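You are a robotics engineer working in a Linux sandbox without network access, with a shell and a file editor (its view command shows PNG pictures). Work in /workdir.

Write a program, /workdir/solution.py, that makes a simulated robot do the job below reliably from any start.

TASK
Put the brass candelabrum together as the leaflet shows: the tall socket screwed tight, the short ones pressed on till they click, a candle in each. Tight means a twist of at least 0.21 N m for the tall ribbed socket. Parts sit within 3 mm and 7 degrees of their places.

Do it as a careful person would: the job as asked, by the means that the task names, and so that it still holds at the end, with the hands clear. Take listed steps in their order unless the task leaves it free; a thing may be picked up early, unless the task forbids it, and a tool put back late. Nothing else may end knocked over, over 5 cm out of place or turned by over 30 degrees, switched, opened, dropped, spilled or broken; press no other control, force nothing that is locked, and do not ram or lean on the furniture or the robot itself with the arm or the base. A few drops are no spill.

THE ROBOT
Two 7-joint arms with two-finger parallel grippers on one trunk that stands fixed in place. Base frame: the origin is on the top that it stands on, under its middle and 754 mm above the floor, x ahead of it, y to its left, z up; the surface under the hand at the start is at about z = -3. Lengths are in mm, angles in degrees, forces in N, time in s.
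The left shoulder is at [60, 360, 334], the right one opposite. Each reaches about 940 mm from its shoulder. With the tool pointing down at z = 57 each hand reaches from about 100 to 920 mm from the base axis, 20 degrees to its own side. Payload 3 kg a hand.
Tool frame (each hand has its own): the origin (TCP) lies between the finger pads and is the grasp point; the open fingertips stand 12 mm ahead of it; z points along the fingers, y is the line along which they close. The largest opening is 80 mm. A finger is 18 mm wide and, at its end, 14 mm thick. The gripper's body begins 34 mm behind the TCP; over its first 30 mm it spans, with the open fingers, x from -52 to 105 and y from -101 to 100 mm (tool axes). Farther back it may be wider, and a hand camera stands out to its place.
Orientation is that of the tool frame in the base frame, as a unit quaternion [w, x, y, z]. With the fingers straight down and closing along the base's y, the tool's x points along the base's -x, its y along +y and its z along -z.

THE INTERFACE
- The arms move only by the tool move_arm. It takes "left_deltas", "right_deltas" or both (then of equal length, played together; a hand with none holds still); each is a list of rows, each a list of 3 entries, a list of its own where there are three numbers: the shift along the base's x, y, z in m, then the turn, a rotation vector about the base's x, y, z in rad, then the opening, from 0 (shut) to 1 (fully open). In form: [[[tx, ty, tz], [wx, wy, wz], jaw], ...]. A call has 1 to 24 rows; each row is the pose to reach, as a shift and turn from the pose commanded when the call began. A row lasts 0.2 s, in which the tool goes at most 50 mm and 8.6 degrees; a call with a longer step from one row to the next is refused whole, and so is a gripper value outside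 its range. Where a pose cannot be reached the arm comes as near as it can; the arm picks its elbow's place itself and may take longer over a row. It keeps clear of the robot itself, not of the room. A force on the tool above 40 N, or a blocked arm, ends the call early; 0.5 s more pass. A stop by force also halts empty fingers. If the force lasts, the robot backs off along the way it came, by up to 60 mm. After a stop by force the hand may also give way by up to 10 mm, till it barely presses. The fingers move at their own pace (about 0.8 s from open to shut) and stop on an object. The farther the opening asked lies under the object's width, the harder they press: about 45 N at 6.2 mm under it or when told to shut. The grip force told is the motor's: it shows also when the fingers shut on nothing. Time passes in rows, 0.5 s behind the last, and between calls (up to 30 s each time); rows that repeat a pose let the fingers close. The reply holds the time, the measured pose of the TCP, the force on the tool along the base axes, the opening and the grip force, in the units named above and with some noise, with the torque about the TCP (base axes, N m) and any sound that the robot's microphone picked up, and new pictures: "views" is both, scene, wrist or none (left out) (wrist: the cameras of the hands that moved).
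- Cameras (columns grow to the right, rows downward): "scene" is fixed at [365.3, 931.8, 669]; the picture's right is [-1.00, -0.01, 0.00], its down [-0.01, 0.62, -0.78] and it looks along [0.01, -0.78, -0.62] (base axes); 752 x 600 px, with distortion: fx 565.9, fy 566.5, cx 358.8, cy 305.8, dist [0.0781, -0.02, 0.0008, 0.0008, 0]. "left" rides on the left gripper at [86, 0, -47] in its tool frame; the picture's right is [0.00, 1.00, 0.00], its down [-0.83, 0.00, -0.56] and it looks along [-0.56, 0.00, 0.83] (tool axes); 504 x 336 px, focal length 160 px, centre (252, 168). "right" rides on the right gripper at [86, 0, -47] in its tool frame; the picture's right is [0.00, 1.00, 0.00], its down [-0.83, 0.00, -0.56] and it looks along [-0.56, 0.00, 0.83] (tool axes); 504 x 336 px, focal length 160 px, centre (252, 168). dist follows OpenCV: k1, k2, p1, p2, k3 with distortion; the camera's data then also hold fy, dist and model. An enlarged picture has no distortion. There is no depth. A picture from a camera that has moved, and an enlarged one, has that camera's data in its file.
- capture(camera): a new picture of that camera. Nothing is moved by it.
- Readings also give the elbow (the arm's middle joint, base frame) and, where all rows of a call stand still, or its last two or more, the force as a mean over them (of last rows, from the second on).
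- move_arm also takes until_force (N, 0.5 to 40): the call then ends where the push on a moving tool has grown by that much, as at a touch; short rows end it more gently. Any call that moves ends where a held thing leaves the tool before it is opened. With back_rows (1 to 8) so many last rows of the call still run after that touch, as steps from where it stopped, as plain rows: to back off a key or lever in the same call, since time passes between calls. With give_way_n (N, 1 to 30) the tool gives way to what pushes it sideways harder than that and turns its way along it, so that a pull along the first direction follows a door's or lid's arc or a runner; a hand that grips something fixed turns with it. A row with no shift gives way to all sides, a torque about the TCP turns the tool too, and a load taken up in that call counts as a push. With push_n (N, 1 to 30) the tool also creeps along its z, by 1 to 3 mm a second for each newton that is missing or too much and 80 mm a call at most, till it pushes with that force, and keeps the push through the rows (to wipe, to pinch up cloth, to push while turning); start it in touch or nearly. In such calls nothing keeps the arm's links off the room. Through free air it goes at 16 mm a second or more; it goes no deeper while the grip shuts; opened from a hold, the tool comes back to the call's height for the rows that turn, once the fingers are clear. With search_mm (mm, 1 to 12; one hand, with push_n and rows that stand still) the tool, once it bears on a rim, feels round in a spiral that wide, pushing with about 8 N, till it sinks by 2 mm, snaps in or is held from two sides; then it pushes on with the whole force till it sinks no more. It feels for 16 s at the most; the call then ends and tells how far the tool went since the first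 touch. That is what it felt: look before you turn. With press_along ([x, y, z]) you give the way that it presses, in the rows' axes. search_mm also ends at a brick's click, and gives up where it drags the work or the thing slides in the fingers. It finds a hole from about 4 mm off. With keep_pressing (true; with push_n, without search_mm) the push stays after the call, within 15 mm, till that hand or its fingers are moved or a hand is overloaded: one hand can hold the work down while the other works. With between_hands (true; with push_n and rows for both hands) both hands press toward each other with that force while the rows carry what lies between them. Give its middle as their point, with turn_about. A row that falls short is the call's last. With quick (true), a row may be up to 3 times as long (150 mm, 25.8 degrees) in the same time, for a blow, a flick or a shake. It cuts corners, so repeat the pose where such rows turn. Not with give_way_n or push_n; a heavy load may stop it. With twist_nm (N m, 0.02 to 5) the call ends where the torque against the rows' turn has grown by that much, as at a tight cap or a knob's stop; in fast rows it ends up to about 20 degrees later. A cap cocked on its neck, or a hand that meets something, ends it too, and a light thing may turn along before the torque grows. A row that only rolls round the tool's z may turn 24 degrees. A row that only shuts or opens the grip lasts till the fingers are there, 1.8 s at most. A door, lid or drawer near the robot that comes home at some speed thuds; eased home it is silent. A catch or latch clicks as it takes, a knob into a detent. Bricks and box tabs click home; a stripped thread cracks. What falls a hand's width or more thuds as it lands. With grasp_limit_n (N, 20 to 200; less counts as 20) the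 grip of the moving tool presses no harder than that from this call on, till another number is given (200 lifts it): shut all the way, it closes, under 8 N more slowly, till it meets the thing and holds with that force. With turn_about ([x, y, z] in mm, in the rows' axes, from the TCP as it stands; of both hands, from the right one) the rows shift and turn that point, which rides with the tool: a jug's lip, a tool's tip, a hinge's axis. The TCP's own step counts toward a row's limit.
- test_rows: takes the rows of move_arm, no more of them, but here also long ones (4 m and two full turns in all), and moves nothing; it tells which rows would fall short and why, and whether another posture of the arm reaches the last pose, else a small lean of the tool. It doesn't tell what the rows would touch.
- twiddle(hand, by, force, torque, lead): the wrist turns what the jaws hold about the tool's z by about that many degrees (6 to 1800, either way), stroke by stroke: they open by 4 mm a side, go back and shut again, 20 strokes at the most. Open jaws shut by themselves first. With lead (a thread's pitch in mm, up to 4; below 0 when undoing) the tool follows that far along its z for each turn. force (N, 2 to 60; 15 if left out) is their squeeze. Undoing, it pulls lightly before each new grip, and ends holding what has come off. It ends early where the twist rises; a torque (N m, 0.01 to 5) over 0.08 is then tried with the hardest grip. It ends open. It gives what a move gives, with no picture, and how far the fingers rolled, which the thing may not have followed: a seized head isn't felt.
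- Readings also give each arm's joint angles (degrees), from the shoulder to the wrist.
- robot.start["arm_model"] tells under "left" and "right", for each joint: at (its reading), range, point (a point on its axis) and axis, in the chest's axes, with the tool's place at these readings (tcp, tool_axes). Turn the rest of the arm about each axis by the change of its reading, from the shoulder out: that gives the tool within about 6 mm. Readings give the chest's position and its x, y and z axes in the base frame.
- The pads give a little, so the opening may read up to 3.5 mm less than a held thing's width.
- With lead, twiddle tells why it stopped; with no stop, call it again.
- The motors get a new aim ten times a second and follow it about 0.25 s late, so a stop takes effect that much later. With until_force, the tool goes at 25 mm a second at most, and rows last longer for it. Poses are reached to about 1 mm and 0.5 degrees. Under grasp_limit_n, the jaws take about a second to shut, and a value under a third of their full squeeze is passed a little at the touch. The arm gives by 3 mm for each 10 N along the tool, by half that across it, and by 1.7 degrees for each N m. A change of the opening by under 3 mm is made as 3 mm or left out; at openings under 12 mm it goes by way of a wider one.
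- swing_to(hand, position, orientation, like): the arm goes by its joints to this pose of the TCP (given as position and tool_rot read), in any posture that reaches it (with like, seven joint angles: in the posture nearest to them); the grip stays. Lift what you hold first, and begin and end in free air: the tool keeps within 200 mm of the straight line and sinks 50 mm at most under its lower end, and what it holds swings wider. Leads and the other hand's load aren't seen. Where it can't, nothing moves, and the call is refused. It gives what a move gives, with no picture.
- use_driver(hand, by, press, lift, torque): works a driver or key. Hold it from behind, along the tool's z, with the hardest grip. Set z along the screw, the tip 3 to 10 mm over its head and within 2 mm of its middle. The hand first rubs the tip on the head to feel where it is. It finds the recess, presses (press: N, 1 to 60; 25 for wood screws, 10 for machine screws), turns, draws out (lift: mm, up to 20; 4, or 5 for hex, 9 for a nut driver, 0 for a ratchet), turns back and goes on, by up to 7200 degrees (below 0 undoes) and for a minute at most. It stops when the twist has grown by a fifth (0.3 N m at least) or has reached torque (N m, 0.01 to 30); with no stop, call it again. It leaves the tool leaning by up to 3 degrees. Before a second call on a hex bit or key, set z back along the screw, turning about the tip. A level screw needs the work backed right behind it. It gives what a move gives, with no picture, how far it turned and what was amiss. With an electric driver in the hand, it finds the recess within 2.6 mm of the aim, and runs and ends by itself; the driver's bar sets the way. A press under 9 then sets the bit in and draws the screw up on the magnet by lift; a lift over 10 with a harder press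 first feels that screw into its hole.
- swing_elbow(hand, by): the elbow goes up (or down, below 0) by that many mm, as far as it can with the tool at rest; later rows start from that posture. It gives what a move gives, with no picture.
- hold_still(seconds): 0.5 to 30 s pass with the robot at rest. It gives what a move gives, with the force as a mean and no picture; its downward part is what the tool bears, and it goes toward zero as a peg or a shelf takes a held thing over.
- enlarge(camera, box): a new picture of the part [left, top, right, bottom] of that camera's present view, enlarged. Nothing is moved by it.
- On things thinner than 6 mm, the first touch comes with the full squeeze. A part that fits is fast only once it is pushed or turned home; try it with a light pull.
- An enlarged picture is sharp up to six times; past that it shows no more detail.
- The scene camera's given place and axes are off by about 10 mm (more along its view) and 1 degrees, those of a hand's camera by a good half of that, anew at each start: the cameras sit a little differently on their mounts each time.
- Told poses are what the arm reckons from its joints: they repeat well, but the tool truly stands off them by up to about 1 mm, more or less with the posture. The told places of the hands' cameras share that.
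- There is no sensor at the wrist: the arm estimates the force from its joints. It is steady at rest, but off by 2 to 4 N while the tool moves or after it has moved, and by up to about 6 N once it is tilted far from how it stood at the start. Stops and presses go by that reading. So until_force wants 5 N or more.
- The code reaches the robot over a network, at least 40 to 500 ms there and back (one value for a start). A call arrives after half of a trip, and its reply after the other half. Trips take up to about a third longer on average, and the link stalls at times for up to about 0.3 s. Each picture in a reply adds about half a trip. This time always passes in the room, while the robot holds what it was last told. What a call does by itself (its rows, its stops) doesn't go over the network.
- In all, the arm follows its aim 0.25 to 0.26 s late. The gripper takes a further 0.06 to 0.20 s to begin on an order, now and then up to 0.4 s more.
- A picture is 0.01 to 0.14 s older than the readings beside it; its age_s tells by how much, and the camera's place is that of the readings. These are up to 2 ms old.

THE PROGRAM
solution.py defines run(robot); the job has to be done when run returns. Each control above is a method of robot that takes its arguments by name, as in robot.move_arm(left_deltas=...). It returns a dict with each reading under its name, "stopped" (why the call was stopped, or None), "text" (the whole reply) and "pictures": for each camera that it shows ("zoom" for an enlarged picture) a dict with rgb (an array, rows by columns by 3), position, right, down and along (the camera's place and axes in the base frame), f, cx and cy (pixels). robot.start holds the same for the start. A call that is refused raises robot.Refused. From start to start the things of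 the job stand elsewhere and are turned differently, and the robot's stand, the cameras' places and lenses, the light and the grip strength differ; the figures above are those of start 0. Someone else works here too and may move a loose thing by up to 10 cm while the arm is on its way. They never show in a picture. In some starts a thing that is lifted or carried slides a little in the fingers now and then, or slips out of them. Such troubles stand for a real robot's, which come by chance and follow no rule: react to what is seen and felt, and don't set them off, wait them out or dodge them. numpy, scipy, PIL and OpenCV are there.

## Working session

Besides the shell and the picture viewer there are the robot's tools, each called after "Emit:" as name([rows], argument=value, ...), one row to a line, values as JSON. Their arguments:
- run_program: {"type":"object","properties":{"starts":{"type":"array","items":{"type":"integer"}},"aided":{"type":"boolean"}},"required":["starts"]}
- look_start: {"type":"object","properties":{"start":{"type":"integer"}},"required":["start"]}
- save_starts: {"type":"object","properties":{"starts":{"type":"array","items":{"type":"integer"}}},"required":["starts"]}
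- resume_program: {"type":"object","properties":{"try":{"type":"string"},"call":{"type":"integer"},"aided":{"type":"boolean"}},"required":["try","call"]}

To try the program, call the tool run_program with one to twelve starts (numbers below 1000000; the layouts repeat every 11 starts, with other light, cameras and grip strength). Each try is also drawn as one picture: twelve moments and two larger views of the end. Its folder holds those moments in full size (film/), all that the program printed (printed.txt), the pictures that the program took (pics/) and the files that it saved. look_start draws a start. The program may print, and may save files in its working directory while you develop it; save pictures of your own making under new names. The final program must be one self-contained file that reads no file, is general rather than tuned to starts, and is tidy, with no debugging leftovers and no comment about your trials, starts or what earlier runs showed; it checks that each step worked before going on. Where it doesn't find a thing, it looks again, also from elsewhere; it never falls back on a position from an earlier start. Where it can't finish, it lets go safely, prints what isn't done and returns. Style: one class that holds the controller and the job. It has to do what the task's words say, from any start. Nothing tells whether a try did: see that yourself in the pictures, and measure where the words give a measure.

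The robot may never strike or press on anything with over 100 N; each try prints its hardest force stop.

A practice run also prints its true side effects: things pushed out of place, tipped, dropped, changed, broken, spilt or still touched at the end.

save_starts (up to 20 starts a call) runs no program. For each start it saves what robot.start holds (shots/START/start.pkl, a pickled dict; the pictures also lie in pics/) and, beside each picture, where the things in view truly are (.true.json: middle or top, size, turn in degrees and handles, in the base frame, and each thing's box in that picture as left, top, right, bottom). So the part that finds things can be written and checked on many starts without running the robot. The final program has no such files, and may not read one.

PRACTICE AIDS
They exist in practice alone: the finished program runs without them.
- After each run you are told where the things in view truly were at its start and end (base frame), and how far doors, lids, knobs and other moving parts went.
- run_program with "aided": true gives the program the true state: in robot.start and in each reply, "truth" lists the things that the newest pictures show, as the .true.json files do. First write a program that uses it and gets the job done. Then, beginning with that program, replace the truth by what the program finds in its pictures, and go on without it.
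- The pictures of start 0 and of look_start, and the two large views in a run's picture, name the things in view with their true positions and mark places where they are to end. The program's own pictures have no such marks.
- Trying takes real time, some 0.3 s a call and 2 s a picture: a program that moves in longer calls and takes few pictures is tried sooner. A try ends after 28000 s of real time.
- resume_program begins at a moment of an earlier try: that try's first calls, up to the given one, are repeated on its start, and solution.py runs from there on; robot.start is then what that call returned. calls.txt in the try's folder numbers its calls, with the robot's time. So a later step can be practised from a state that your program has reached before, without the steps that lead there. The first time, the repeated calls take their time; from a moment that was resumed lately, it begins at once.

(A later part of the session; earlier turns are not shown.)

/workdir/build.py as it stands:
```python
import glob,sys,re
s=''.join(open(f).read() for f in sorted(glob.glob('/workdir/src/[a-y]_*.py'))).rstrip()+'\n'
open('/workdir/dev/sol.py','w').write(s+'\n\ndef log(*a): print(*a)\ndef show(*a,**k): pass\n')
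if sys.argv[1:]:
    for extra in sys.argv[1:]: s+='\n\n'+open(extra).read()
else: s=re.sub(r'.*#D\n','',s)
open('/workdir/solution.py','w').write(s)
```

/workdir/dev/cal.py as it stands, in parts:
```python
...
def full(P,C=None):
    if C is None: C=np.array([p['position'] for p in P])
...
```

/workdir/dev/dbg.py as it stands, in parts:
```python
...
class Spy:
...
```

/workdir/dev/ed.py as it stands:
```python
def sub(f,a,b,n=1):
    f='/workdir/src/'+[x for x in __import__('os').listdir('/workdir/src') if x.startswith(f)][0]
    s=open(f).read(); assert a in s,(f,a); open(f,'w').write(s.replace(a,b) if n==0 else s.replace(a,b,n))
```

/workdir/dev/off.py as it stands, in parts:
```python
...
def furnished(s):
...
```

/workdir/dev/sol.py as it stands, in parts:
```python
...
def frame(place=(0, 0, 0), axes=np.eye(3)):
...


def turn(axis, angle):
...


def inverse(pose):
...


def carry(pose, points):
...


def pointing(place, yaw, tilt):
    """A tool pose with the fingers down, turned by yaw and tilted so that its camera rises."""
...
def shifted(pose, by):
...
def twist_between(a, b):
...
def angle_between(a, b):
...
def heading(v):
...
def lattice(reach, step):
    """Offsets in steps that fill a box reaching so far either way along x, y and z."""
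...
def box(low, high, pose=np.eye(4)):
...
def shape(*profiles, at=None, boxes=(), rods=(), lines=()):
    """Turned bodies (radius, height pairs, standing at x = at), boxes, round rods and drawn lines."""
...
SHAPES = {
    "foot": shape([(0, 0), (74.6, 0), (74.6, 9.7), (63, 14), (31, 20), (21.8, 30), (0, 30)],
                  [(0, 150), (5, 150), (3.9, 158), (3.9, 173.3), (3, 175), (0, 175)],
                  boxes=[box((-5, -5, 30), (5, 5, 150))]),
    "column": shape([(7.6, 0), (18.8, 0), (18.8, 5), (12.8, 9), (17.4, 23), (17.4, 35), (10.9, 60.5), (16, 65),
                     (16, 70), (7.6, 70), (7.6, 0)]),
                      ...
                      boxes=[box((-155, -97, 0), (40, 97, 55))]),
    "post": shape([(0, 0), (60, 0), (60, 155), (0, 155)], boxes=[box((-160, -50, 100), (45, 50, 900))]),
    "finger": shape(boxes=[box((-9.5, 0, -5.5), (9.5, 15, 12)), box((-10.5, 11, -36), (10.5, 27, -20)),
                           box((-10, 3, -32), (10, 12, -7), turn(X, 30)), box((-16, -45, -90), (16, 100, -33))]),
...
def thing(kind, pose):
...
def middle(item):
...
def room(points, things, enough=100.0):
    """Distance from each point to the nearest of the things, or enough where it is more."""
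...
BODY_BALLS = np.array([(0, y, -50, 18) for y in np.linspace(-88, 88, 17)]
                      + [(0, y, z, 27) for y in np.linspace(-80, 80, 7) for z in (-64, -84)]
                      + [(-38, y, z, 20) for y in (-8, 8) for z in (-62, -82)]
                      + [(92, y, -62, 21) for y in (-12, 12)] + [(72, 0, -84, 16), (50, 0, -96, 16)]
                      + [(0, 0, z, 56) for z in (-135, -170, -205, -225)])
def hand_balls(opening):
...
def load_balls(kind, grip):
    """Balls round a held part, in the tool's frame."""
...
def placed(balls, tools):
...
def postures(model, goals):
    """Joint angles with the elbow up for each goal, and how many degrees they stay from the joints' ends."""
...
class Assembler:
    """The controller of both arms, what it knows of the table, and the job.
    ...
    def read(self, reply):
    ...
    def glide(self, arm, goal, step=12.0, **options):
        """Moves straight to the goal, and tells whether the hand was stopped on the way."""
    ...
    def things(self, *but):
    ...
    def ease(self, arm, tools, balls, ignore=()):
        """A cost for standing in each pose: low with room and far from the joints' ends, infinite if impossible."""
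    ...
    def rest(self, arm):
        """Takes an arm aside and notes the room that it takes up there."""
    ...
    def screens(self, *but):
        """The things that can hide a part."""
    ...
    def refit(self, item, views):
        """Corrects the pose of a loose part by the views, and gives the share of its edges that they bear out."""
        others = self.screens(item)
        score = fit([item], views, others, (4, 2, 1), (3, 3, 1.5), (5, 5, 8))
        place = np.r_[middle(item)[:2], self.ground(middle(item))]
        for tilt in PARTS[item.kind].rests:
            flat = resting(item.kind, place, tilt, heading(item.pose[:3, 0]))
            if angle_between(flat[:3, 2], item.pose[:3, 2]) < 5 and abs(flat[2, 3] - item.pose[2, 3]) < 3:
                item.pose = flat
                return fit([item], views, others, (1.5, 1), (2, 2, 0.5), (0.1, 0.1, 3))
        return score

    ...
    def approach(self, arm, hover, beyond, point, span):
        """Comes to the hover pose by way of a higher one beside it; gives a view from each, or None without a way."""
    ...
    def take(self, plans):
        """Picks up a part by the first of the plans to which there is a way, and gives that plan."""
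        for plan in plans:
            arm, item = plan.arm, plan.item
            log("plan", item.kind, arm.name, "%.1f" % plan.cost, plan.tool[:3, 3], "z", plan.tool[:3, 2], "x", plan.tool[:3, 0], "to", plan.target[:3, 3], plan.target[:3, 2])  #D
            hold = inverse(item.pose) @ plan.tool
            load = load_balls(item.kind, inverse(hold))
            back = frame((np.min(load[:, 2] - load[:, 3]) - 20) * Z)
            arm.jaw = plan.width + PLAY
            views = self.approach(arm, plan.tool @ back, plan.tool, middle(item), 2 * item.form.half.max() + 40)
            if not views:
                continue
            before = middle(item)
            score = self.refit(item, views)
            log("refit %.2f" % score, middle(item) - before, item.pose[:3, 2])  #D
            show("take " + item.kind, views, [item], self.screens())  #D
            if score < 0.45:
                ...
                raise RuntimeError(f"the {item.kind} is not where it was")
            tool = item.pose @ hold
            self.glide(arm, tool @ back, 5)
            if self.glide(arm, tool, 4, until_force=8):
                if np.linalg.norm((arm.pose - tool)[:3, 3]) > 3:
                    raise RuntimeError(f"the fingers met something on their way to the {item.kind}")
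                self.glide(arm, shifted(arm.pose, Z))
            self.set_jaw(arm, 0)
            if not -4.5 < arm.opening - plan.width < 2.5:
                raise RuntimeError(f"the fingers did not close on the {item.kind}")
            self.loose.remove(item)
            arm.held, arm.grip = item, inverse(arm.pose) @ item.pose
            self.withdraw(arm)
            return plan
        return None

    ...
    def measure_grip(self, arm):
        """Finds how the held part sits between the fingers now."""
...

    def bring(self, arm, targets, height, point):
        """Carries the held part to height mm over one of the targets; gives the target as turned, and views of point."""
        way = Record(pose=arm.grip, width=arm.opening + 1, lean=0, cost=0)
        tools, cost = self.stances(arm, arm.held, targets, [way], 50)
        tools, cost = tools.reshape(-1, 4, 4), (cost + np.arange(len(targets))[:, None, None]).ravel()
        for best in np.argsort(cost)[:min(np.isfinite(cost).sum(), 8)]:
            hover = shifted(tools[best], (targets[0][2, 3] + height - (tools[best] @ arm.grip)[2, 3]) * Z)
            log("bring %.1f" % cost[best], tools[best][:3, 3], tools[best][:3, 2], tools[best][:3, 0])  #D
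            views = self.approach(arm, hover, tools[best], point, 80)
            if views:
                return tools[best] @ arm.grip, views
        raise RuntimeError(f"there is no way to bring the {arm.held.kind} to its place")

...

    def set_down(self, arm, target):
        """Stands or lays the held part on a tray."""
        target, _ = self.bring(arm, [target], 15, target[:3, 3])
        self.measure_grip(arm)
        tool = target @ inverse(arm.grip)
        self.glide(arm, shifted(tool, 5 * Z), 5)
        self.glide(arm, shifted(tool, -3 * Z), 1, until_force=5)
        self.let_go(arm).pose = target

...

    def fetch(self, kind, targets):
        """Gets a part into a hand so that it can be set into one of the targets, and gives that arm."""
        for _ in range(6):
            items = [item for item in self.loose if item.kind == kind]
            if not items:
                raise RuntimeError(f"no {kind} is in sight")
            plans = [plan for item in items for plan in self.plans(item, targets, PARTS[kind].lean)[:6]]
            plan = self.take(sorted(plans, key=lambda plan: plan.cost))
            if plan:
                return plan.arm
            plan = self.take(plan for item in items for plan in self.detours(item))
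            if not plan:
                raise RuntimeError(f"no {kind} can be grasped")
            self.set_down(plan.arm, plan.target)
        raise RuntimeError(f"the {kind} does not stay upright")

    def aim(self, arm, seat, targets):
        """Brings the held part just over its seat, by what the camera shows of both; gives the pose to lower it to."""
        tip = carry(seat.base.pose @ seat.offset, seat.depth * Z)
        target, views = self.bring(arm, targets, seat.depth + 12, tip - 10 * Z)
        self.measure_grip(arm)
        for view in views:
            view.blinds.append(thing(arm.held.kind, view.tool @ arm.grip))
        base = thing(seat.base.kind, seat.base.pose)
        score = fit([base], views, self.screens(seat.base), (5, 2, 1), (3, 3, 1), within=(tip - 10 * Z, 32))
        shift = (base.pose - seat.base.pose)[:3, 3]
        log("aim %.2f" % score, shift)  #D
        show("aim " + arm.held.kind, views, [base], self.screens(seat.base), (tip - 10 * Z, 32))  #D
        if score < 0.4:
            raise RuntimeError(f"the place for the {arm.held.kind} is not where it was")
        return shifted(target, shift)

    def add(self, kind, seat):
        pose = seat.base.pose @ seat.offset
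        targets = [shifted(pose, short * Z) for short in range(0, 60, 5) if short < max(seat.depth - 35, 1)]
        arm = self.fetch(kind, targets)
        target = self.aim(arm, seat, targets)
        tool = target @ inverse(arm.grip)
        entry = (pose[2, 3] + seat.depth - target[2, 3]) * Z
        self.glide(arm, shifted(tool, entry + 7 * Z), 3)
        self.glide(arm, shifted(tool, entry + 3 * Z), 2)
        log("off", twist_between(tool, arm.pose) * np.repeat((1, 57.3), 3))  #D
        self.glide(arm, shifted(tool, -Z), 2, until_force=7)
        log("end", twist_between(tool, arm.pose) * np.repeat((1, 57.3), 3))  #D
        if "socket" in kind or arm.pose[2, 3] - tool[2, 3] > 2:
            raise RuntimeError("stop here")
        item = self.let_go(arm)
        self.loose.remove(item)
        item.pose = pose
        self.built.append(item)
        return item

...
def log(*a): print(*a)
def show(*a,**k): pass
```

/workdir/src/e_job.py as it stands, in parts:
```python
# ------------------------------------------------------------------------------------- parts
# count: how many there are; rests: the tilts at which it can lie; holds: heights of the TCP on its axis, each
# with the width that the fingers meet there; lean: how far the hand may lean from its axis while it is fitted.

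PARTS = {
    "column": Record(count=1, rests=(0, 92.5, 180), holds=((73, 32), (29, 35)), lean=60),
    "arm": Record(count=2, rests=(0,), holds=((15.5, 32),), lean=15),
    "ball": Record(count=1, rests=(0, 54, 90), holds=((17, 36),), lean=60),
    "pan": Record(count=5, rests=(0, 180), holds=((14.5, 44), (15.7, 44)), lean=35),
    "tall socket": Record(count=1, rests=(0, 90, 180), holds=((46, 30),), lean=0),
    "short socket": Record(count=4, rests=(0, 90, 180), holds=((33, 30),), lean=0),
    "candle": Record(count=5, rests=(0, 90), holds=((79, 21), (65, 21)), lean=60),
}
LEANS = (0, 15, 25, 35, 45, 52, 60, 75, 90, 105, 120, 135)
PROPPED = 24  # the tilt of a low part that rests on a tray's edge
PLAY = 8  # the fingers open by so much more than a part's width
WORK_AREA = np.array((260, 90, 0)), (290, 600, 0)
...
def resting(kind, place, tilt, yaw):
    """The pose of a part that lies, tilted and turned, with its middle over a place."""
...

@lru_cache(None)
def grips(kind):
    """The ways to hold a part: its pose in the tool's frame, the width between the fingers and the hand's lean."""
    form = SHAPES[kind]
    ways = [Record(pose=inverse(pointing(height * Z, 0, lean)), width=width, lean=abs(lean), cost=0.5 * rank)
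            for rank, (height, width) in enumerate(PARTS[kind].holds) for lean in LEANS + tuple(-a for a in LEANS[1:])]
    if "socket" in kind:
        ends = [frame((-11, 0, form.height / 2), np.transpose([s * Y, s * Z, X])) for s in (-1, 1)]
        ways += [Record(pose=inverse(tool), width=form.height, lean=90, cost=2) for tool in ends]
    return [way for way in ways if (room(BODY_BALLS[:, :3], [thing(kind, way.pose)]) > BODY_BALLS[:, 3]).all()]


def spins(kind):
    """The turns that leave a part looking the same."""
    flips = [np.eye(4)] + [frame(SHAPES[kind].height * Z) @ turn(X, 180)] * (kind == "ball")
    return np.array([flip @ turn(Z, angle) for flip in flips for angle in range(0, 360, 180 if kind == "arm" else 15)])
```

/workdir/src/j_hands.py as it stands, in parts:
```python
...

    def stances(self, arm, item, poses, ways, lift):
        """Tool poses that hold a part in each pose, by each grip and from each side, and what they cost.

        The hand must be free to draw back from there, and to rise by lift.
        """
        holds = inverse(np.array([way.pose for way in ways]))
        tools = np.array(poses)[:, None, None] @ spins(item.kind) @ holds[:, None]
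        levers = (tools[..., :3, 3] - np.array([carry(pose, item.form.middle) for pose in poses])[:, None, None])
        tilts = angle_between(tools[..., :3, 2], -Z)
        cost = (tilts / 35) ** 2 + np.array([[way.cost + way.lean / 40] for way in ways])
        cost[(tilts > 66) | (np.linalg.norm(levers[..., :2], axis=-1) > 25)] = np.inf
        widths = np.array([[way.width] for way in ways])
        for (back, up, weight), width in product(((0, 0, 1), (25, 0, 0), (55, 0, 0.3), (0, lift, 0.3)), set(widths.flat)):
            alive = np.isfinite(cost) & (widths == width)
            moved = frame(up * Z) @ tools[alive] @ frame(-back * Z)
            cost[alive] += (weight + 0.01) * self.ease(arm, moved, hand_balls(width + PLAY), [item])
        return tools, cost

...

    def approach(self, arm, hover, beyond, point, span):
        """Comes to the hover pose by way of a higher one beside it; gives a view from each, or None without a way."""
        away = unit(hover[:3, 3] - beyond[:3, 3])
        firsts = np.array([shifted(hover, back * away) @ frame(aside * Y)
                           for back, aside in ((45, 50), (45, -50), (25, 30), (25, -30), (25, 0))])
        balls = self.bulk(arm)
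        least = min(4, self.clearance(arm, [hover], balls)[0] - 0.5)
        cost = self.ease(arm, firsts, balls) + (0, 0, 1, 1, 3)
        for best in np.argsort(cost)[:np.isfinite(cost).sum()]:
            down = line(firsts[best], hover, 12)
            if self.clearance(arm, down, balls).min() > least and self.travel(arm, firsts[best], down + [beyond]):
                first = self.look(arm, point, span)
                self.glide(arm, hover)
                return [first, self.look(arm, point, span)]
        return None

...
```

View /workdir/v/a.png

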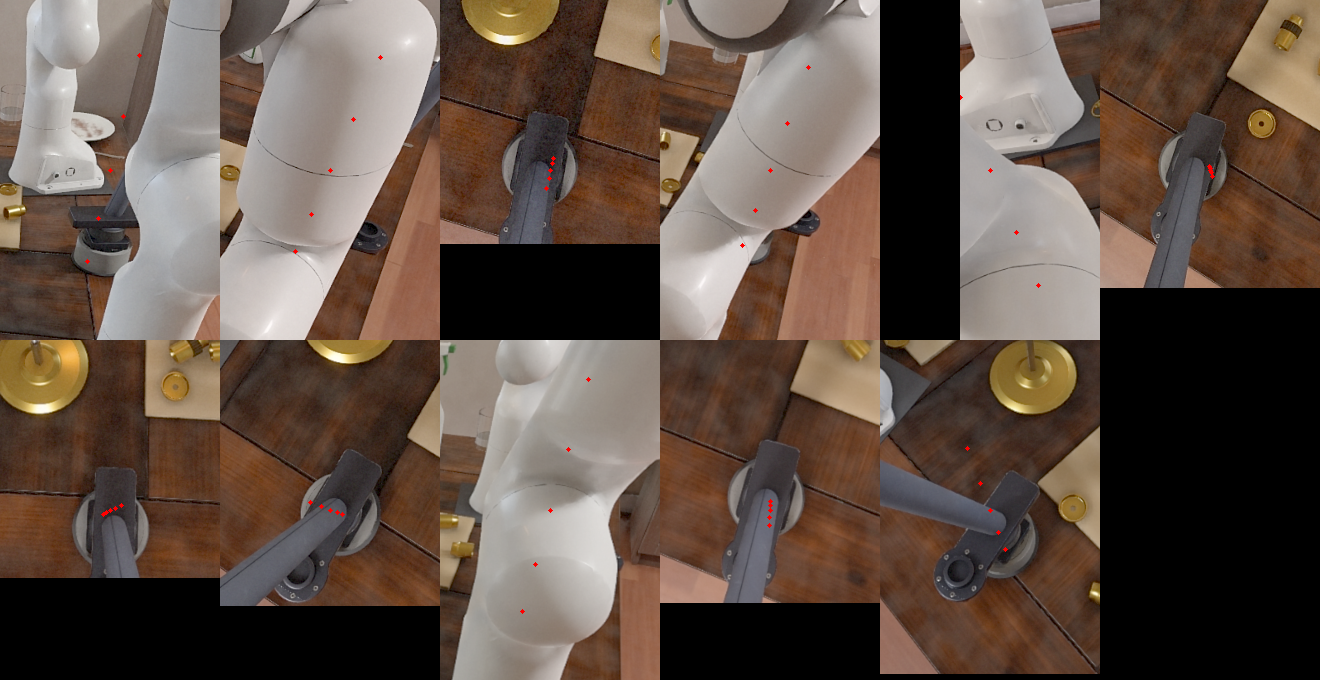

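```bash
cd /workdir && python3 - <<'E'
import sys; sys.path.insert(0,'dev')
from ed import sub
sub('b_','''    "post": shape([(0, 0), (60, 0), (60, 155), (0, 155)], boxes=[box((-160, -50, 100), (45, 50, 900))]),
''','''    "post": shape([(0, 0), (57, 0), (57, 50), (46, 85), (0, 85)], boxes=[box((-135, -34, 78), (77, 34, 111))],
                  rods=[(107 * Z, 900 * Z - 200 * X, 25)]),
''')
s=open('src/e_job.py').read()
a=s.index('PARTS = {'); b=s.index('LEANS =')
s=s[:a]+'''PARTS = {
    "column": Record(count=1, rests=(0, 92.5, 180), holds=((69, 32), (29, 35)), lean=60),
    "arm": Record(count=2, rests=(0,), holds=((12.5, 32),), lean=15),
    "ball": Record(count=1, rests=(0, 54, 90), holds=((15, 36),), lean=60),
    "pan": Record(count=5, rests=(0, 180), holds=((11.5, 44), (12.7, 44), (13.8, 44)), lean=35),
    "tall socket": Record(count=1, rests=(0, 90, 180), holds=((44, 30),), lean=0),
    "short socket": Record(count=4, rests=(0, 90, 180), holds=((30, 30),), lean=60),
    "candle": Record(count=5, rests=(0, 90), holds=((76, 21), (62, 21)), lean=60),
}
'''+s[b:]
s=s.replace("holds: heights of the TCP on its axis, each\n# with","holds: heights of the pads on its axis, each\n# with")
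s=s.replace("PLAY = 8 ","PAD = frame(-3 * Z)  # the TCP, seen from the middle of the pads\nPLAY = 8 ")
a=s.index('@lru_cache(None)\ndef grips'); b=s.index('def spins')
s=s[:a]+'''@lru_cache(None)
def grips(kind):
    """The ways to hold a part: its pose in the tool's frame, the width between the fingers and the hand's lean.

    A skew grip lets a lying part swivel as it likes, so it serves only to carry it with the same side up.
    """
    form = SHAPES[kind]
    ways = [Record(pose=inverse(pointing(height * Z, 0, lean) @ PAD), width=width, lean=abs(lean), skew=False,
                   cost=0.5 * rank + abs(lean) / 40)
            for rank, (height, width) in enumerate(PARTS[kind].holds) for lean in LEANS + tuple(-a for a in LEANS[1:])]
    if "socket" in kind:
        for yaw, tilt in product((yaw for yaw in range(0, 360, 15) if yaw % 180 != 90), range(-45, 46, 15)):
            tool = frame(form.middle) @ turn(X, -90) @ pointing((0, 0, 0), yaw, tilt) @ PAD
            width = 4 * np.ceil(np.abs(tool[:3, 1]) @ form.half / 2)
            ways.append(Record(pose=inverse(tool), width=width, lean=180, skew=True, cost=5 if yaw % 180 else 3))
    return [way for way in ways if (room(BODY_BALLS[:, :3], [thing(kind, way.pose)]) > BODY_BALLS[:, 3]).all()]


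'''+s[b:]
open('src/e_job.py','w').write(s)

s=open('src/j_hands.py').read()
a=s.index('    def stances'); b=s.index('    def approach')
s=s[:a]+'''    def stances(self, arm, kind, poses, ways, ignore, lift=20):
        """Tool poses that hold a part in each pose, by each grip and from each side, and what they cost.

        The hand must be free to draw back from there, and to rise by lift.
        """
        spun = np.array(poses)[:, None, None] @ spins(kind)
        tools = spun @ inverse(np.array([way.pose for way in ways]))[:, None]
        levers = (tools - spun @ frame(SHAPES[kind].middle))[..., :2, 3]
        tilts = angle_between(tools[..., :3, 2], -Z)
        widths, skew, cost = np.array([(way.width, way.skew, way.cost) for way in ways]).T[..., None]
        cost = cost + (tilts / 35) ** 2
        cost[(tilts > 66) | (np.linalg.norm(levers, axis=-1) > 25) | (skew > 0) & (spun[..., 2, 1] < 0.97)] = np.inf
        for (back, up, weight), width in product(((0, 0, 1), (25, 0, 0), (55, 0, 0.3), (0, lift, 0.3)), set(widths.flat)):
            alive = np.isfinite(cost) & (widths == width)
            moved = frame(up * Z) @ tools[alive] @ frame(-back * Z)
            cost[alive] += (weight + 0.01) * self.ease(arm, moved, hand_balls(width + PLAY), ignore)
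        return tools, cost

    def plans(self, items, goals, lean, onward=0.0):
        """The ways to take one of the parts and set it into one of the goal poses; onward is what each goal adds."""
        kind, found = items[0].kind, []
        ways = [way for way in grips(kind) if way.lean <= lean]
        for arm in self.arms if len(goals) else ():
            setting = {}
            for item in items:
                tools, taking = (part[0] for part in self.stances(arm, kind, [item.pose], ways, [item]))
                usable = [w for w in np.argsort(taking.min(1))[:12] if np.isfinite(taking[w].min())]
                new = [w for w in usable if w not in setting]
                if new:
                    setting.update(zip(new, self.stances(arm, kind, goals, [ways[w] for w in new], (), 50)[1].min(2).T))
                for w in usable:
                    costs = setting[w] + onward
                    found += [Record(cost=taking[w, s] + costs.min(), arm=arm, item=item, tool=tools[w, s], way=ways[w],
                                     goals=[goals[g] for g in np.argsort(costs)[:np.isfinite(costs).sum()]])
                              for s in np.argsort(taking[w])[:2]]
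        return sorted((plan for plan in found if np.isfinite(plan.cost)), key=lambda plan: plan.cost)[:12]

    def stopovers(self, kind, targets=(), avoid=()):
        """Poses on free spots of the trays, and what it costs to take a part on from each, to the targets if given."""
        spots = np.vstack([carry(tray.pose, lattice((105, 105, 0), 21) + tray.form.height * Z) for tray in self.trays])
        space = room(spots + 15 * Z, self.screens(), 90) - SHAPES[kind].half[0]
        cost = 100 / np.maximum(space, 1) + 300 / np.maximum(room(spots + 80 * Z, self.screens(), 150), 1)
        cost[space < 25] = np.inf
        for place in [self.foot.pose[:3, 3], *avoid]:
            cost += np.maximum(240 - np.linalg.norm(spots - place, axis=1), 0) / 15
        poses = []
        for _ in range(6):
            spot = spots[cost.argmin()]
            if np.isfinite(cost.min()):
                poses += [resting(kind, spot, tilt, yaw) for tilt in PARTS[kind].rests[:2] if tilt == 0 or 80 < tilt < 100
                          for yaw in range(0, 360, 45 if tilt else 360)]
            cost += np.maximum(150 - np.linalg.norm(spots - spot, axis=1), 0) / 40
        if not poses:
            return [], 0.0
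        ways = [way for way in grips(kind) if not way.skew]
        stance = np.hstack([self.stances(arm, kind, poses, ways, ())[1].min(2) for arm in self.arms])
        ending = np.tile([0 if way.lean <= PARTS[kind].lean else np.inf for way in ways], 2)
        if len(targets):
            ending += np.hstack([self.stances(arm, kind, targets, ways, (), 50)[1].min((0, 2)) for arm in self.arms])
        onward = np.full(len(poses), np.inf)
        for _ in range(3):
            onward = (stance + np.minimum(ending, (stance + onward[:, None]).min(0))).min(1) + 3
        return poses, onward

    def in_the_way(self, items):
        """The loose neighbours to clear away so that one of the parts can be grasped, and that part."""
        options = []
        for item, arm in product(items, self.arms):
            ways = grips(item.kind)
            tools, cost = (part[0] for part in self.stances(arm, item.kind, [item.pose], ways, self.loose))
            for w, s in np.argwhere(np.isfinite(cost)):
                balls = hand_balls(ways[w].width + PLAY)
                swept = placed(balls, np.array([shifted(tools[w, s], 20 * Z)]
                                               + [tools[w, s] @ frame(-back * Z) for back in (0, 25, 55)]))
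                others = [other for other in self.loose
                          if other is not item and (room(swept, [other], 60) - balls[:, 3]).min() < 2]
                options += [(cost[w, s] + 15 * len(others), others, item)] * bool(others)
        if not options:
            raise RuntimeError(f"no {items[0].kind} can be grasped")
        return min(options, key=lambda option: option[0])[1:]

'''+s[b:]
s=s.replace('PARTS[kind].rests[:2] if tilt == 0 or 80 < tilt < 100','PARTS[kind].rests if tilt == 0 or 80 < tilt < 100')
open('src/j_hands.py','w').write(s)
E
python3 build.py dev/dbg.py
cat > dev/t9.py <<'E'
from off import *
sol.log=lambda*a:0
def d(p): return '%s%.0f t%.0f %s'%(p.arm.name[0],p.cost,angle_between(p.tool[:3,2],-Z),'w%d'%p.way.width if p.way.skew else 'l%d'%p.way.lean)
for s in map(int,sys.argv[1:]):
    a,W,T=furnished(s); t=time.time(); out=[]
    for i in a.things(): i.form=SHAPES[i.kind]
    for arm in a.arms:
        arm.joints=postures(arm.model,arm.rest[None])[0][0]; arm.pose=arm.rest
    def add(kind,base,offset,depth):
        pose=base.pose@offset
        targets = [shifted(pose, short * Z) for short in range(0, 60, 5) if short < max(depth - 35, 1)]
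        o=''
        for k in range(6):
            items=[i for i in a.loose if i.kind==kind]; it=items[0]
            plans=direct=a.plans(items,targets,PARTS[kind].lean)
            if not direct or direct[0].cost>16:
                poses,on=a.stopovers(kind,targets); plans=sorted(direct+a.plans(items,poses,180,on),key=lambda p:p.cost)
            if not plans:
                try: others,item=a.in_the_way(items)
                except RuntimeError: o+='NONE %s %.0f'%([middle(i).round().tolist() for i in items],np.min(on)); break
                others=[x for x in others if x.kind==others[0].kind]
                poses,on=a.stopovers(others[0].kind,(),[middle(item)]); plans=a.plans(others,poses,180,on); o+='CLEAR '+others[0].kind
                if not plans: o+='FAIL'; break
            p=plans[0]; it=p.item
            if any(p is x for x in direct): 
                if o or p.cost>11: o+=d(p)
                break
            o+='['+d(p)+' >%.0f]'%angle_between(p.goals[0][:3,2],Z); p.item.pose=p.goals[0]
        if o: out.append(kind[:5]+':'+o)
        a.loose.remove(it); it.pose=pose; a.built.append(it); return it
    B=[add(k,a.foot,frame(h*Z)@turn(Z,y),175-h) for k,h,y in (("column", 30, 0), ("arm", 100, 0), ("arm", 116, 90), ("ball", 132, 0), ("pan", 162, 0), ("tall socket", 165, 0))]
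    for b in B[1:3]:
        for x in (-100,100): add('pan',b,frame((x,0,16)),13.5)
    S=[add('short socket',b,frame((x,0,19)),10.5) for b in B[1:3] for x in (-100,100)]
    for b in S: add('candle',b,frame(18*Z),22)
    add('candle',B[5],frame(34*Z),22)
    print(s,'%.0fs'%(time.time()-t),' | '.join(out),flush=True)
E
(python3 dev/t9.py 0 1 2 3 4 5 > v/o1.txt 2>&1 & python3 dev/t9.py 6 7 8 9 10 > v/o2.txt 2>&1; wait; cat v/o1.txt v/o2.txt)
```

```text
0 29s tall :[l26 t30 l60 >90][l14 t55 l35 >0]r2 t0 l0 | short:l12 t30 l60 | short:[l24 t0 w44 >90]l10 t55 l35 | short:[l25 t15 l105 >90]l10 t55 l35
1 41s tall :CLEAR candle[l6 t0 l0 >0][l29 t15 w60 >90][l14 t55 l35 >0]r2 t0 l0 | pan:[r25 t29 l52 >0]r6 t0 l0 | short:[l26 t19 l120 >90]l10 t55 l35 | short:[l29 t0 w40 >90]l10 t45 l45 | short:NONE [[84.0, -217.0, 11.0]] 5
2 39s ball:[l24 t15 l75 >90]l9 t55 l35 | tall :[r16 t45 l45 >0]r2 t0 l0 | pan:r12 t25 l25 | pan:NONE [[286.0, 237.0, 8.0]] 9 | short:[l24 t15 l75 >90]r12 t30 l60 | short:[l22 t15 l75 >90]l10 t55 l35 | short:l11 t30 l60 | short:[l25 t0 w44 >90]l10 t45 l45
3 33s tall :[l29 t30 w60 >90][l14 t55 l35 >0]r2 t0 l0 | short:l12 t30 l60 | short:[l23 t0 l90 >90]l10 t55 l35 | short:[l26 t30 w44 >90]l9 t55 l35 | short:[l29 t0 w52 >90]r11 t45 l45
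4 31s tall :[r26 t15 l90 >90][r14 t55 l35 >0]r3 t0 l0 | pan:NONE [[164.0, 330.0, 5.0]] 9 | short:l12 t30 l60 | short:[r28 t30 l120 >90]l10 t45 l45 | short:[r31 t15 w48 >90]r10 t45 l45
5 29s tall :[l26 t15 l75 >90][l14 t55 l35 >0]r2 t0 l0 | short:l14 t38 l52 | short:l11 t38 l52 | short:[l24 t0 w44 >90]l10 t55 l35 | short:[l24 t0 w44 >90]l10 t55 l35
6 38s colum:l12 t52 l52 | tall :[r27 t30 l60 >90][l16 t45 l45 >0]r2 t0 l0 | short:[r19 t30 l60 >0]r3 t0 l0 | short:[l24 t0 w44 >90]l10 t45 l45 | short:[l26 t15 w44 >90]l10 t45 l45 | short:[l28 t30 l120 >90]l10 t55 l35
7 30s ball:l14 t42 l52 | tall :[l31 t15 w60 >90][l16 t30 l60 >0]r2 t0 l0 | pan:r11 t35 l35 | pan:[l27 t52 l52 >0]r6 t0 l0 | short:[l22 t15 l75 >90]l10 t55 l35 | short:[l27 t15 w44 >90]r11 t45 l45
8 33s tall :[r30 t15 l105 >90][l15 t55 l35 >0]r2 t0 l0 | pan:[l26 t45 l45 >0]r7 t0 l0 | short:l12 t45 l45 | short:[l23 t1 l90 >90]l9 t55 l35 | short:[l29 t0 w48 >90]l10 t55 l35 | short:[l30 t45 l135 >90]l11 t55 l35
9 35s ball:l13 t36 l60 | tall :[l28 t15 w60 >90][l14 t55 l35 >0]l3 t0 l0 | short:l12 t38 l52 | short:[l30 t15 w44 >90][l15 t55 l35 >0]l3 t0 l0 | short:[l26 t30 w44 >90]l9 t55 l35 | short:[l29 t15 w52 >90]l10 t55 l35
10 34s colum:[l24 t17 l75 >92]l11 t40 l52 | tall :[l32 t45 w60 >90][l14 t55 l35 >0]r2 t0 l0 | pan:l13 t35 l35 | short:r13 t45 l45 | short:[l23 t0 l90 >90]l10 t55 l35 | short:[l25 t0 w44 >90]l10 t55 l35 | short:[l29 t15 w48 >90]l10 t55 l35
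```

```bash
cd /workdir && python3 - <<'E'
import sys; sys.path.insert(0,'dev')
from ed import sub
sub('j_','"to", plan.target[:3, 3], plan.target[:3, 2])','"lean", plan.way.lean, "to", plan.goals[0][:3, 3], plan.goals[0][:3, 2])')
sub('j_','arm.jaw = plan.width + PLAY','arm.jaw = plan.way.width + PLAY')
sub('j_','''            if not -4.5 < arm.opening - plan.width < 2.5:
''','''            if not (2 * item.form.radius - 4 if plan.way.skew else plan.way.width) - 4.5 < arm.opening < plan.way.width + 2.5:
''')
sub('j_','arm.held, arm.grip = item, inverse(arm.pose) @ item.pose','arm.held, arm.grip, arm.skew = item, inverse(arm.pose) @ item.pose, plan.way.skew')
sub('j_','''        way = Record(pose=arm.grip, width=arm.opening + 1, lean=0, cost=0)
        tools, cost = self.stances(arm, arm.held, targets, [way], 50)
''','''        way = Record(pose=arm.grip, width=arm.opening + 1, skew=arm.skew, cost=0)
        tools, cost = self.stances(arm, arm.held.kind, targets, [way], (), 50)
''')
sub('j_','''            hover = shifted(tools[best], (targets[0][2, 3] + height - (tools[best] @ arm.grip)[2, 3]) * Z)
''','''            target = tools[best] @ arm.grip
            hover = shifted(tools[best], 15 * Z if tip is None else (tip[2] + 12 - target[2, 3]) * Z)
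''')
sub('j_','''            views = self.approach(arm, hover, tools[best], point, 80)
            if views:
                return tools[best] @ arm.grip, views''','''            views = self.approach(arm, hover, tools[best], target[:3, 3] if tip is None else tip - 10 * Z, 80)
            if views:
                return target, views''')
sub('j_','''    def bring(self, arm, targets, height, point):
        """Carries the held part to height mm over one of the targets; gives the target as turned, and views of point."""''','''    def bring(self, arm, targets, tip=None):
        """Carries the held part over one of the targets, or over their tip; gives that target as turned, and views."""''')
sub('j_','''    def set_down(self, arm, target):
        """Stands or lays the held part on a tray."""
        target, _ = self.bring(arm, [target], 15, target[:3, 3])
        self.measure_grip(arm)
        tool = target @ inverse(arm.grip)
        self.glide(arm, shifted(tool, 5 * Z), 5)
        self.glide(arm, shifted(tool, -3 * Z), 1, until_force=5)
''','''    def set_down(self, arm, targets):
        """Stands or lays the held part on a tray."""
        target, _ = self.bring(arm, targets)
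        if not arm.skew:
            self.measure_grip(arm)
        tool = target @ inverse(arm.grip)
        self.glide(arm, shifted(tool, 5 * Z), 5)
        self.glide(arm, shifted(tool, -3 * Z), 1, until_force=5)
        log("down", twist_between(tool, arm.pose) * np.repeat((1, 57.3), 3))  #D
''')
sub('j_','''            hold = inverse(item.pose) @ plan.tool
            load = load_balls(item.kind, inverse(hold))
''','''            item.pose, hold = plan.tool @ plan.way.pose, inverse(plan.way.pose)
            load = load_balls(item.kind, plan.way.pose)
''')
sub('i_','''        for tilt in PARTS[item.kind].rests:
            flat = resting(item.kind, place, tilt, heading(item.pose[:3, 0]))
            if angle_between(flat[:3, 2], item.pose[:3, 2]) < 5 and abs(flat[2, 3] - item.pose[2, 3]) < 3:
                item.pose = flat
''','''        for tilt in PARTS[item.kind].rests:
            flat = resting(item.kind, place, tilt, heading(item.pose[:3, 2]) + 90)
            if angle_between(flat[:3, 2], item.pose[:3, 2]) < 5 and abs(flat[2, 3] - item.pose[2, 3]) < 3:
                item.pose = flat @ turn(Z, heading(item.pose[:3, 0] @ flat[:3, :3]))
''')
sub('e_','rests=(0, 54, 90), holds=((15, 36),)','rests=(0, 54, 90, 180), holds=((15, 36),)')
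s=open('src/k_job.py').read()
a=s.index('    def fetch'); b=s.index('    def aim')
s=s[:a]+'''    def fetch(self, kind, targets):
        """Gets a part into a hand so that it can be set into one of the targets, and gives that arm."""
        for _ in range(10):
            items = [item for item in self.loose if item.kind == kind]
            if not items:
                raise RuntimeError(f"no {kind} is in sight")
            plans = direct = self.plans(items, targets, PARTS[kind].lean)
            plan = self.take(plan for plan in direct if plan.cost < 16)
            if not plan:
                plans = [plan for plan in direct if plan.cost >= 16] + self.plans(items, *self.stopovers(kind, targets))
                plan = self.take(sorted(plans, key=lambda plan: plan.cost))
            if not plan:
                others, item = self.in_the_way(items)
                self.clear_away([other for other in others if other.kind == others[0].kind], [middle(item)])
            elif any(plan is each for each in direct):
                return plan.arm
            else:
                self.set_down(plan.arm, plan.goals)
        raise RuntimeError(f"the {kind} cannot be got into the hand the right way round")

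    def clear_away(self, items, avoid=()):
        """Moves one of the parts to a free spot, away from the places to avoid."""
        plan = self.take(self.plans(items, *self.stopovers(items[0].kind, avoid=avoid)))
        if not plan:
            raise RuntimeError(f"the {items[0].kind} that is in the way cannot be grasped")
        self.set_down(plan.arm, plan.goals)

'''+s[b:]
s=s.replace('plans = direct = self','direct = self')
s=s.replace('self.plans(items, targets, PARTS[kind].lean)','self.plans(items, targets, lean=PARTS[kind].lean)')
s=s.replace('self.bring(arm, targets, seat.depth + 12, tip - 10 * Z)','self.bring(arm, targets, tip)')
s=s.replace('''        pose = seat.base.pose @ seat.offset
        targets''','''        save(self, kind)  #D
        pose = seat.base.pose @ seat.offset
        targets''')
s=s.replace('''            raise RuntimeError("stop here")''','''            save(self, "stop")  #D
            raise RuntimeError("stop here")''')
open('src/k_job.py','w').write(s)
sub('j_','def plans(self, items, goals, lean, onward=0.0):','def plans(self, items, goals, onward=0.0, lean=180):')
E
cat >> dev/dbg.py <<'E'
def save(a, tag):
    os.makedirs('state', exist_ok=True); log('=====', tag)
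    pickle.dump({k: v for k, v in vars(a).items() if k != 'robot'}, open('state/%04d.pkl' % _N[0], 'wb'))
def restore(robot, pattern):
    import glob
    j = np.r_[robot.start['left_joint angles'], robot.start['right_joint angles']]
    S = [(f, pickle.load(open(f, 'rb'))) for f in glob.glob('/workdir/runs/%s.pkl' % pattern)]
    f, d = min(S, key=lambda s: np.abs(np.r_[s[1]['arms'][0].joints, s[1]['arms'][1].joints] - j).sum())
    a = Assembler.__new__(Assembler); vars(a).update(d); a.robot = Spy(robot); a.read(robot.start); log('restored', f); _N[0] = int(f[-8:-4])
    for i in a.things(): i.form = SHAPES[i.kind]
    return a
E
sed -i "s/def show(\*a,\*\*k): pass/def show(*a,**k): pass\\\\nsave=show/" build.py
sed -i 's/a.plans(items,targets,PARTS\[kind\].lean)/a.plans(items,targets,lean=PARTS[kind].lean)/; s/poses,180,on/poses,on/g' dev/t9.py
python3 build.py dev/dbg.py; tail -5 dev/sol.py; python3 -c "import ast;ast.parse(open('solution.py').read())"
```

```text
def log(*a): print(*a)
def show(*a,**k): pass
save=show
```

Emit:
run_program(starts=[8,5,2])

```text
start 8: the program crashed; ended at 137 s after 91 calls; force stops 0; side effects: branch column is still touched; picture: runs/012_start8/film.png
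truly, at the start (base frame, mm): candelabrum foot middle [263.0, 109.0, 86.0], turned -109.0 degrees; tall column middle [262.0, 530.0, 44.0], turned 55.0 degrees; brass ball middle [202.0, 529.0, 24.0], turned -2.0 degrees; curved arm middle [422.0, 411.0, 24.0], turned -96.0 degrees; curved arm middle [360.0, 417.0, 24.0], turned -96.0 degrees; drip pan middle [295.0, 449.0, 13.0], turned -96.0 degrees; short candle middle [371.0, -52.0, 59.0], turned -96.0 degrees; drip pan middle [288.0, 374.0, 13.0], turned -96.0 degrees; short candle middle [366.0, -104.0, 59.0], turned -96.0 degrees; drip pan middle [189.0, 433.0, 13.0], turned -10.0 degrees; short candle middle [360.0, -156.0, 59.0], turned -96.0 degrees; drip pan middle [226.0, 291.0, 12.0], turned -50.0 degrees; short candle middle [355.0, -207.0, 59.0], turned -96.0 degrees; short candle middle [350.0, -259.0, 59.0], turned -96.0 degrees; tall ribbed socket middle [253.0, -68.0, 25.0], turned 89.0 degrees; short socket middle [310.0, -72.0, 24.0], turned -148.0 degrees
truly, at the end (base frame, mm): candelabrum foot middle [263.0, 109.0, 86.0], turned -109.0 degrees; tall column middle [263.0, 109.0, 101.0], turned -27.0 degrees; brass ball middle [202.0, 529.0, 24.0], turned -2.0 degrees; curved arm middle [422.0, 411.0, 24.0], turned -96.0 degrees; curved arm middle [360.0, 417.0, 24.0], turned -96.0 degrees; drip pan middle [295.0, 449.0, 13.0], turned -96.0 degrees; short candle middle [371.0, -52.0, 59.0], turned -96.0 degrees; drip pan middle [288.0, 374.0, 13.0], turned -96.0 degrees; drip pan middle [189.0, 433.0, 13.0], turned -10.0 degrees; drip pan middle [226.0, 291.0, 12.0], turned -50.0 degrees; tall ribbed socket middle [253.0, -68.0, 25.0], turned 89.0 degrees; short socket middle [310.0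, -72.0, 24.0], turned -148.0 degrees; short socket middle [309.0, -223.0, 24.0], turned -71.0 degrees; short socket middle [168.0, -210.0, 24.0], turned -167.0 degrees; candle board middle [261.0, -146.0, 15.0], turned -96.0 degrees; brass parts board middle [317.0, 421.0, 4.0], turned -96.0 degrees
Traceback (most recent call last):
  File "solution.py", line 1243, in run
    Assembler(robot).run()
    ~~~~~~~~~~~~~~~~~~~~^^
  File "solution.py", line 1238, in run
    self.add(kind, Record(base=self.foot, offset=frame(height * Z) @ turn(Z, yaw), depth=175 - height))
    ~~~~~~~~^^^^^^^^^^^^^^^^^^^^^^^^^^^^^^^^^^^^^^^^^^^^^^^^^^^^^^^^^^^^^^^^^^^^^^^^^^^^^^^^^^^^^^^^^^^
  File "solution.py", line 1212, in add
    raise RuntimeError("stop here")
RuntimeError: stop here

start 5: the program crashed; ended at 181 s after 112 calls; force stops 0; side effects: branch arm1 is still touched; picture: runs/012_start5/film.png
truly, at the start (base frame, mm): candelabrum foot middle [365.0, 78.0, 85.0], turned 157.0 degrees; tall column middle [241.0, 575.0, 32.0], turned 125.0 degrees; brass ball middle [328.0, 565.0, 15.0], turned -15.0 degrees; curved arm middle [477.0, 358.0, 22.0], turned -102.0 degrees; curved arm middle [398.0, 304.0, 22.0], turned 80.0 degrees; drip pan middle [428.0, 506.0, 12.0], turned -110.0 degrees; short candle middle [374.0, -86.0, 57.0], turned -102.0 degrees; drip pan middle [339.0, 337.0, 12.0], turned -102.0 degrees; short candle middle [363.0, -137.0, 57.0], turned -102.0 degrees; drip pan middle [269.0, 440.0, 12.0], turned 44.0 degrees; short candle middle [352.0, -188.0, 57.0], turned -102.0 degrees; drip pan middle [263.0, 359.0, 12.0], turned 39.0 degrees; short candle middle [342.0, -239.0, 57.0], turned -102.0 degrees; drip pan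 middle [95.0, -85.0, 2.0], turned 19.0 degrees; short candle middle [331.0, -289.0, 57.0], turned -102.0 degrees; tall ribbed socket middle [248.0, -84.0, 24.0], turned 166.0 degrees
truly, at the end (base frame, mm): candelabrum foot middle [365.0, 78.0, 85.0], turned 157.0 degrees; tall column middle [366.0, 77.0, 62.0], turned 57.0 degrees; brass ball middle [328.0, 565.0, 15.0], turned -15.0 degrees; curved arm middle [477.0, 358.0, 22.0], turned -102.0 degrees; curved arm middle [365.0, 80.0, 186.0], turned -23.0 degrees; drip pan middle [428.0, 506.0, 12.0], turned -110.0 degrees; short candle middle [374.0, -86.0, 57.0], turned -102.0 degrees; drip pan middle [339.0, 337.0, 12.0], turned -102.0 degrees; short candle middle [363.0, -137.0, 57.0], turned -102.0 degrees; drip pan middle [269.0, 440.0, 12.0], turned 44.0 degrees; short candle middle [352.0, -188.0, 57.0], turned -102.0 degrees; drip pan middle [263.0, 359.0, 12.0], turned 39.0 degrees; short candle middle [342.0, -239.0, 57.0], turned -102.0 degrees; drip pan middle [95.0, -85.0, 2.0], turned 19.0 degrees; short candle middle [331.0, -289.0, 57.0], turned -102.0 degrees; tall ribbed socket middle [248.0, -84.0, 24.0], turned 166.0 degrees
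Traceback (most recent call last):
  File "solution.py", line 1243, in run
    Assembler(robot).run()
    ~~~~~~~~~~~~~~~~~~~~^^
  File "solution.py", line 1238, in run
    self.add(kind, Record(base=self.foot, offset=frame(height * Z) @ turn(Z, yaw), depth=175 - height))
    ~~~~~~~~^^^^^^^^^^^^^^^^^^^^^^^^^^^^^^^^^^^^^^^^^^^^^^^^^^^^^^^^^^^^^^^^^^^^^^^^^^^^^^^^^^^^^^^^^^^
  File "solution.py", line 1212, in add
    raise RuntimeError("stop here")
RuntimeError: stop here

start 2: the program crashed; ended at 360 s after 242 calls; force stops 0; side effects: branch cup0 is still touched; picture: runs/012_start2/film.png
truly, at the start (base frame, mm): candelabrum foot middle [234.0, 93.0, 83.0], turned 156.0 degrees; tall column middle [319.0, 476.0, 41.0], turned -95.0 degrees; brass ball middle [226.0, 554.0, 13.0], turned 176.0 degrees; curved arm middle [445.0, 365.0, 20.0], turned -95.0 degrees; curved arm middle [384.0, 370.0, 20.0], turned -95.0 degrees; drip pan middle [213.0, 322.0, 10.0], turned -122.0 degrees; short candle middle [401.0, -99.0, 56.0], turned -95.0 degrees; drip pan middle [312.0, 326.0, 10.0], turned -95.0 degrees; short candle middle [397.0, -151.0, 56.0], turned -95.0 degrees; drip pan middle [240.0, 463.0, 10.0], turned 169.0 degrees; short candle middle [392.0, -202.0, 56.0], turned -95.0 degrees; drip pan middle [286.0, 237.0, 8.0], turned -147.0 degrees; short candle middle [388.0, -254.0, 56.0], turned -95.0 degrees; drip pan middle [201.0, -150.0, 10.0], turned 73.0 degrees; short candle middle [383.0, -306.0, 56.0], turned -95.0 degrees; tall ribbed socket middle [337.0, -113.0, 22.0], turned -173.0 degrees
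truly, at the end (base frame, mm): candelabrum foot middle [234.0, 93.0, 83.0], turned 156.0 degrees; tall column middle [234.0, 92.0, 61.0], turned -162.0 degrees; brass ball middle [235.0, 92.0, 143.0], turned -86.0 degrees; curved arm middle [234.0, 93.0, 126.0], turned -116.0 degrees; curved arm middle [234.0, 93.0, 110.0], turned -21.0 degrees; drip pan middle [213.0, 322.0, 10.0], turned -122.0 degrees; short candle middle [401.0, -99.0, 56.0], turned -95.0 degrees; drip pan middle [234.0, 92.0, 162.0], turned -87.0 degrees; short candle middle [397.0, -151.0, 56.0], turned -95.0 degrees; drip pan middle [240.0, 463.0, 10.0], turned 169.0 degrees; short candle middle [392.0, -202.0, 56.0], turned -95.0 degrees; drip pan middle [286.0, 237.0, 8.0], turned -147.0 degrees; short candle middle [388.0, -254.0, 56.0], turned -95.0 degrees; drip pan middle [201.0, -150.0, 10.0], turned 73.0 degrees; short candle middle [383.0, -306.0, 56.0], turned -95.0 degrees; tall ribbed socket middle [234.0, 93.0, 193.0], turned -22.0 degrees
Traceback (most recent call last):
  File "solution.py", line 1243, in run
    Assembler(robot).run()
    ~~~~~~~~~~~~~~~~~~~~^^
  File "solution.py", line 1238, in run
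    self.add(kind, Record(base=self.foot, offset=frame(height * Z) @ turn(Z, yaw), depth=175 - height))
    ~~~~~~~~^^^^^^^^^^^^^^^^^^^^^^^^^^^^^^^^^^^^^^^^^^^^^^^^^^^^^^^^^^^^^^^^^^^^^^^^^^^^^^^^^^^^^^^^^^^
  File "solution.py", line 1212, in add
    raise RuntimeError("stop here")
RuntimeError: stop here
```

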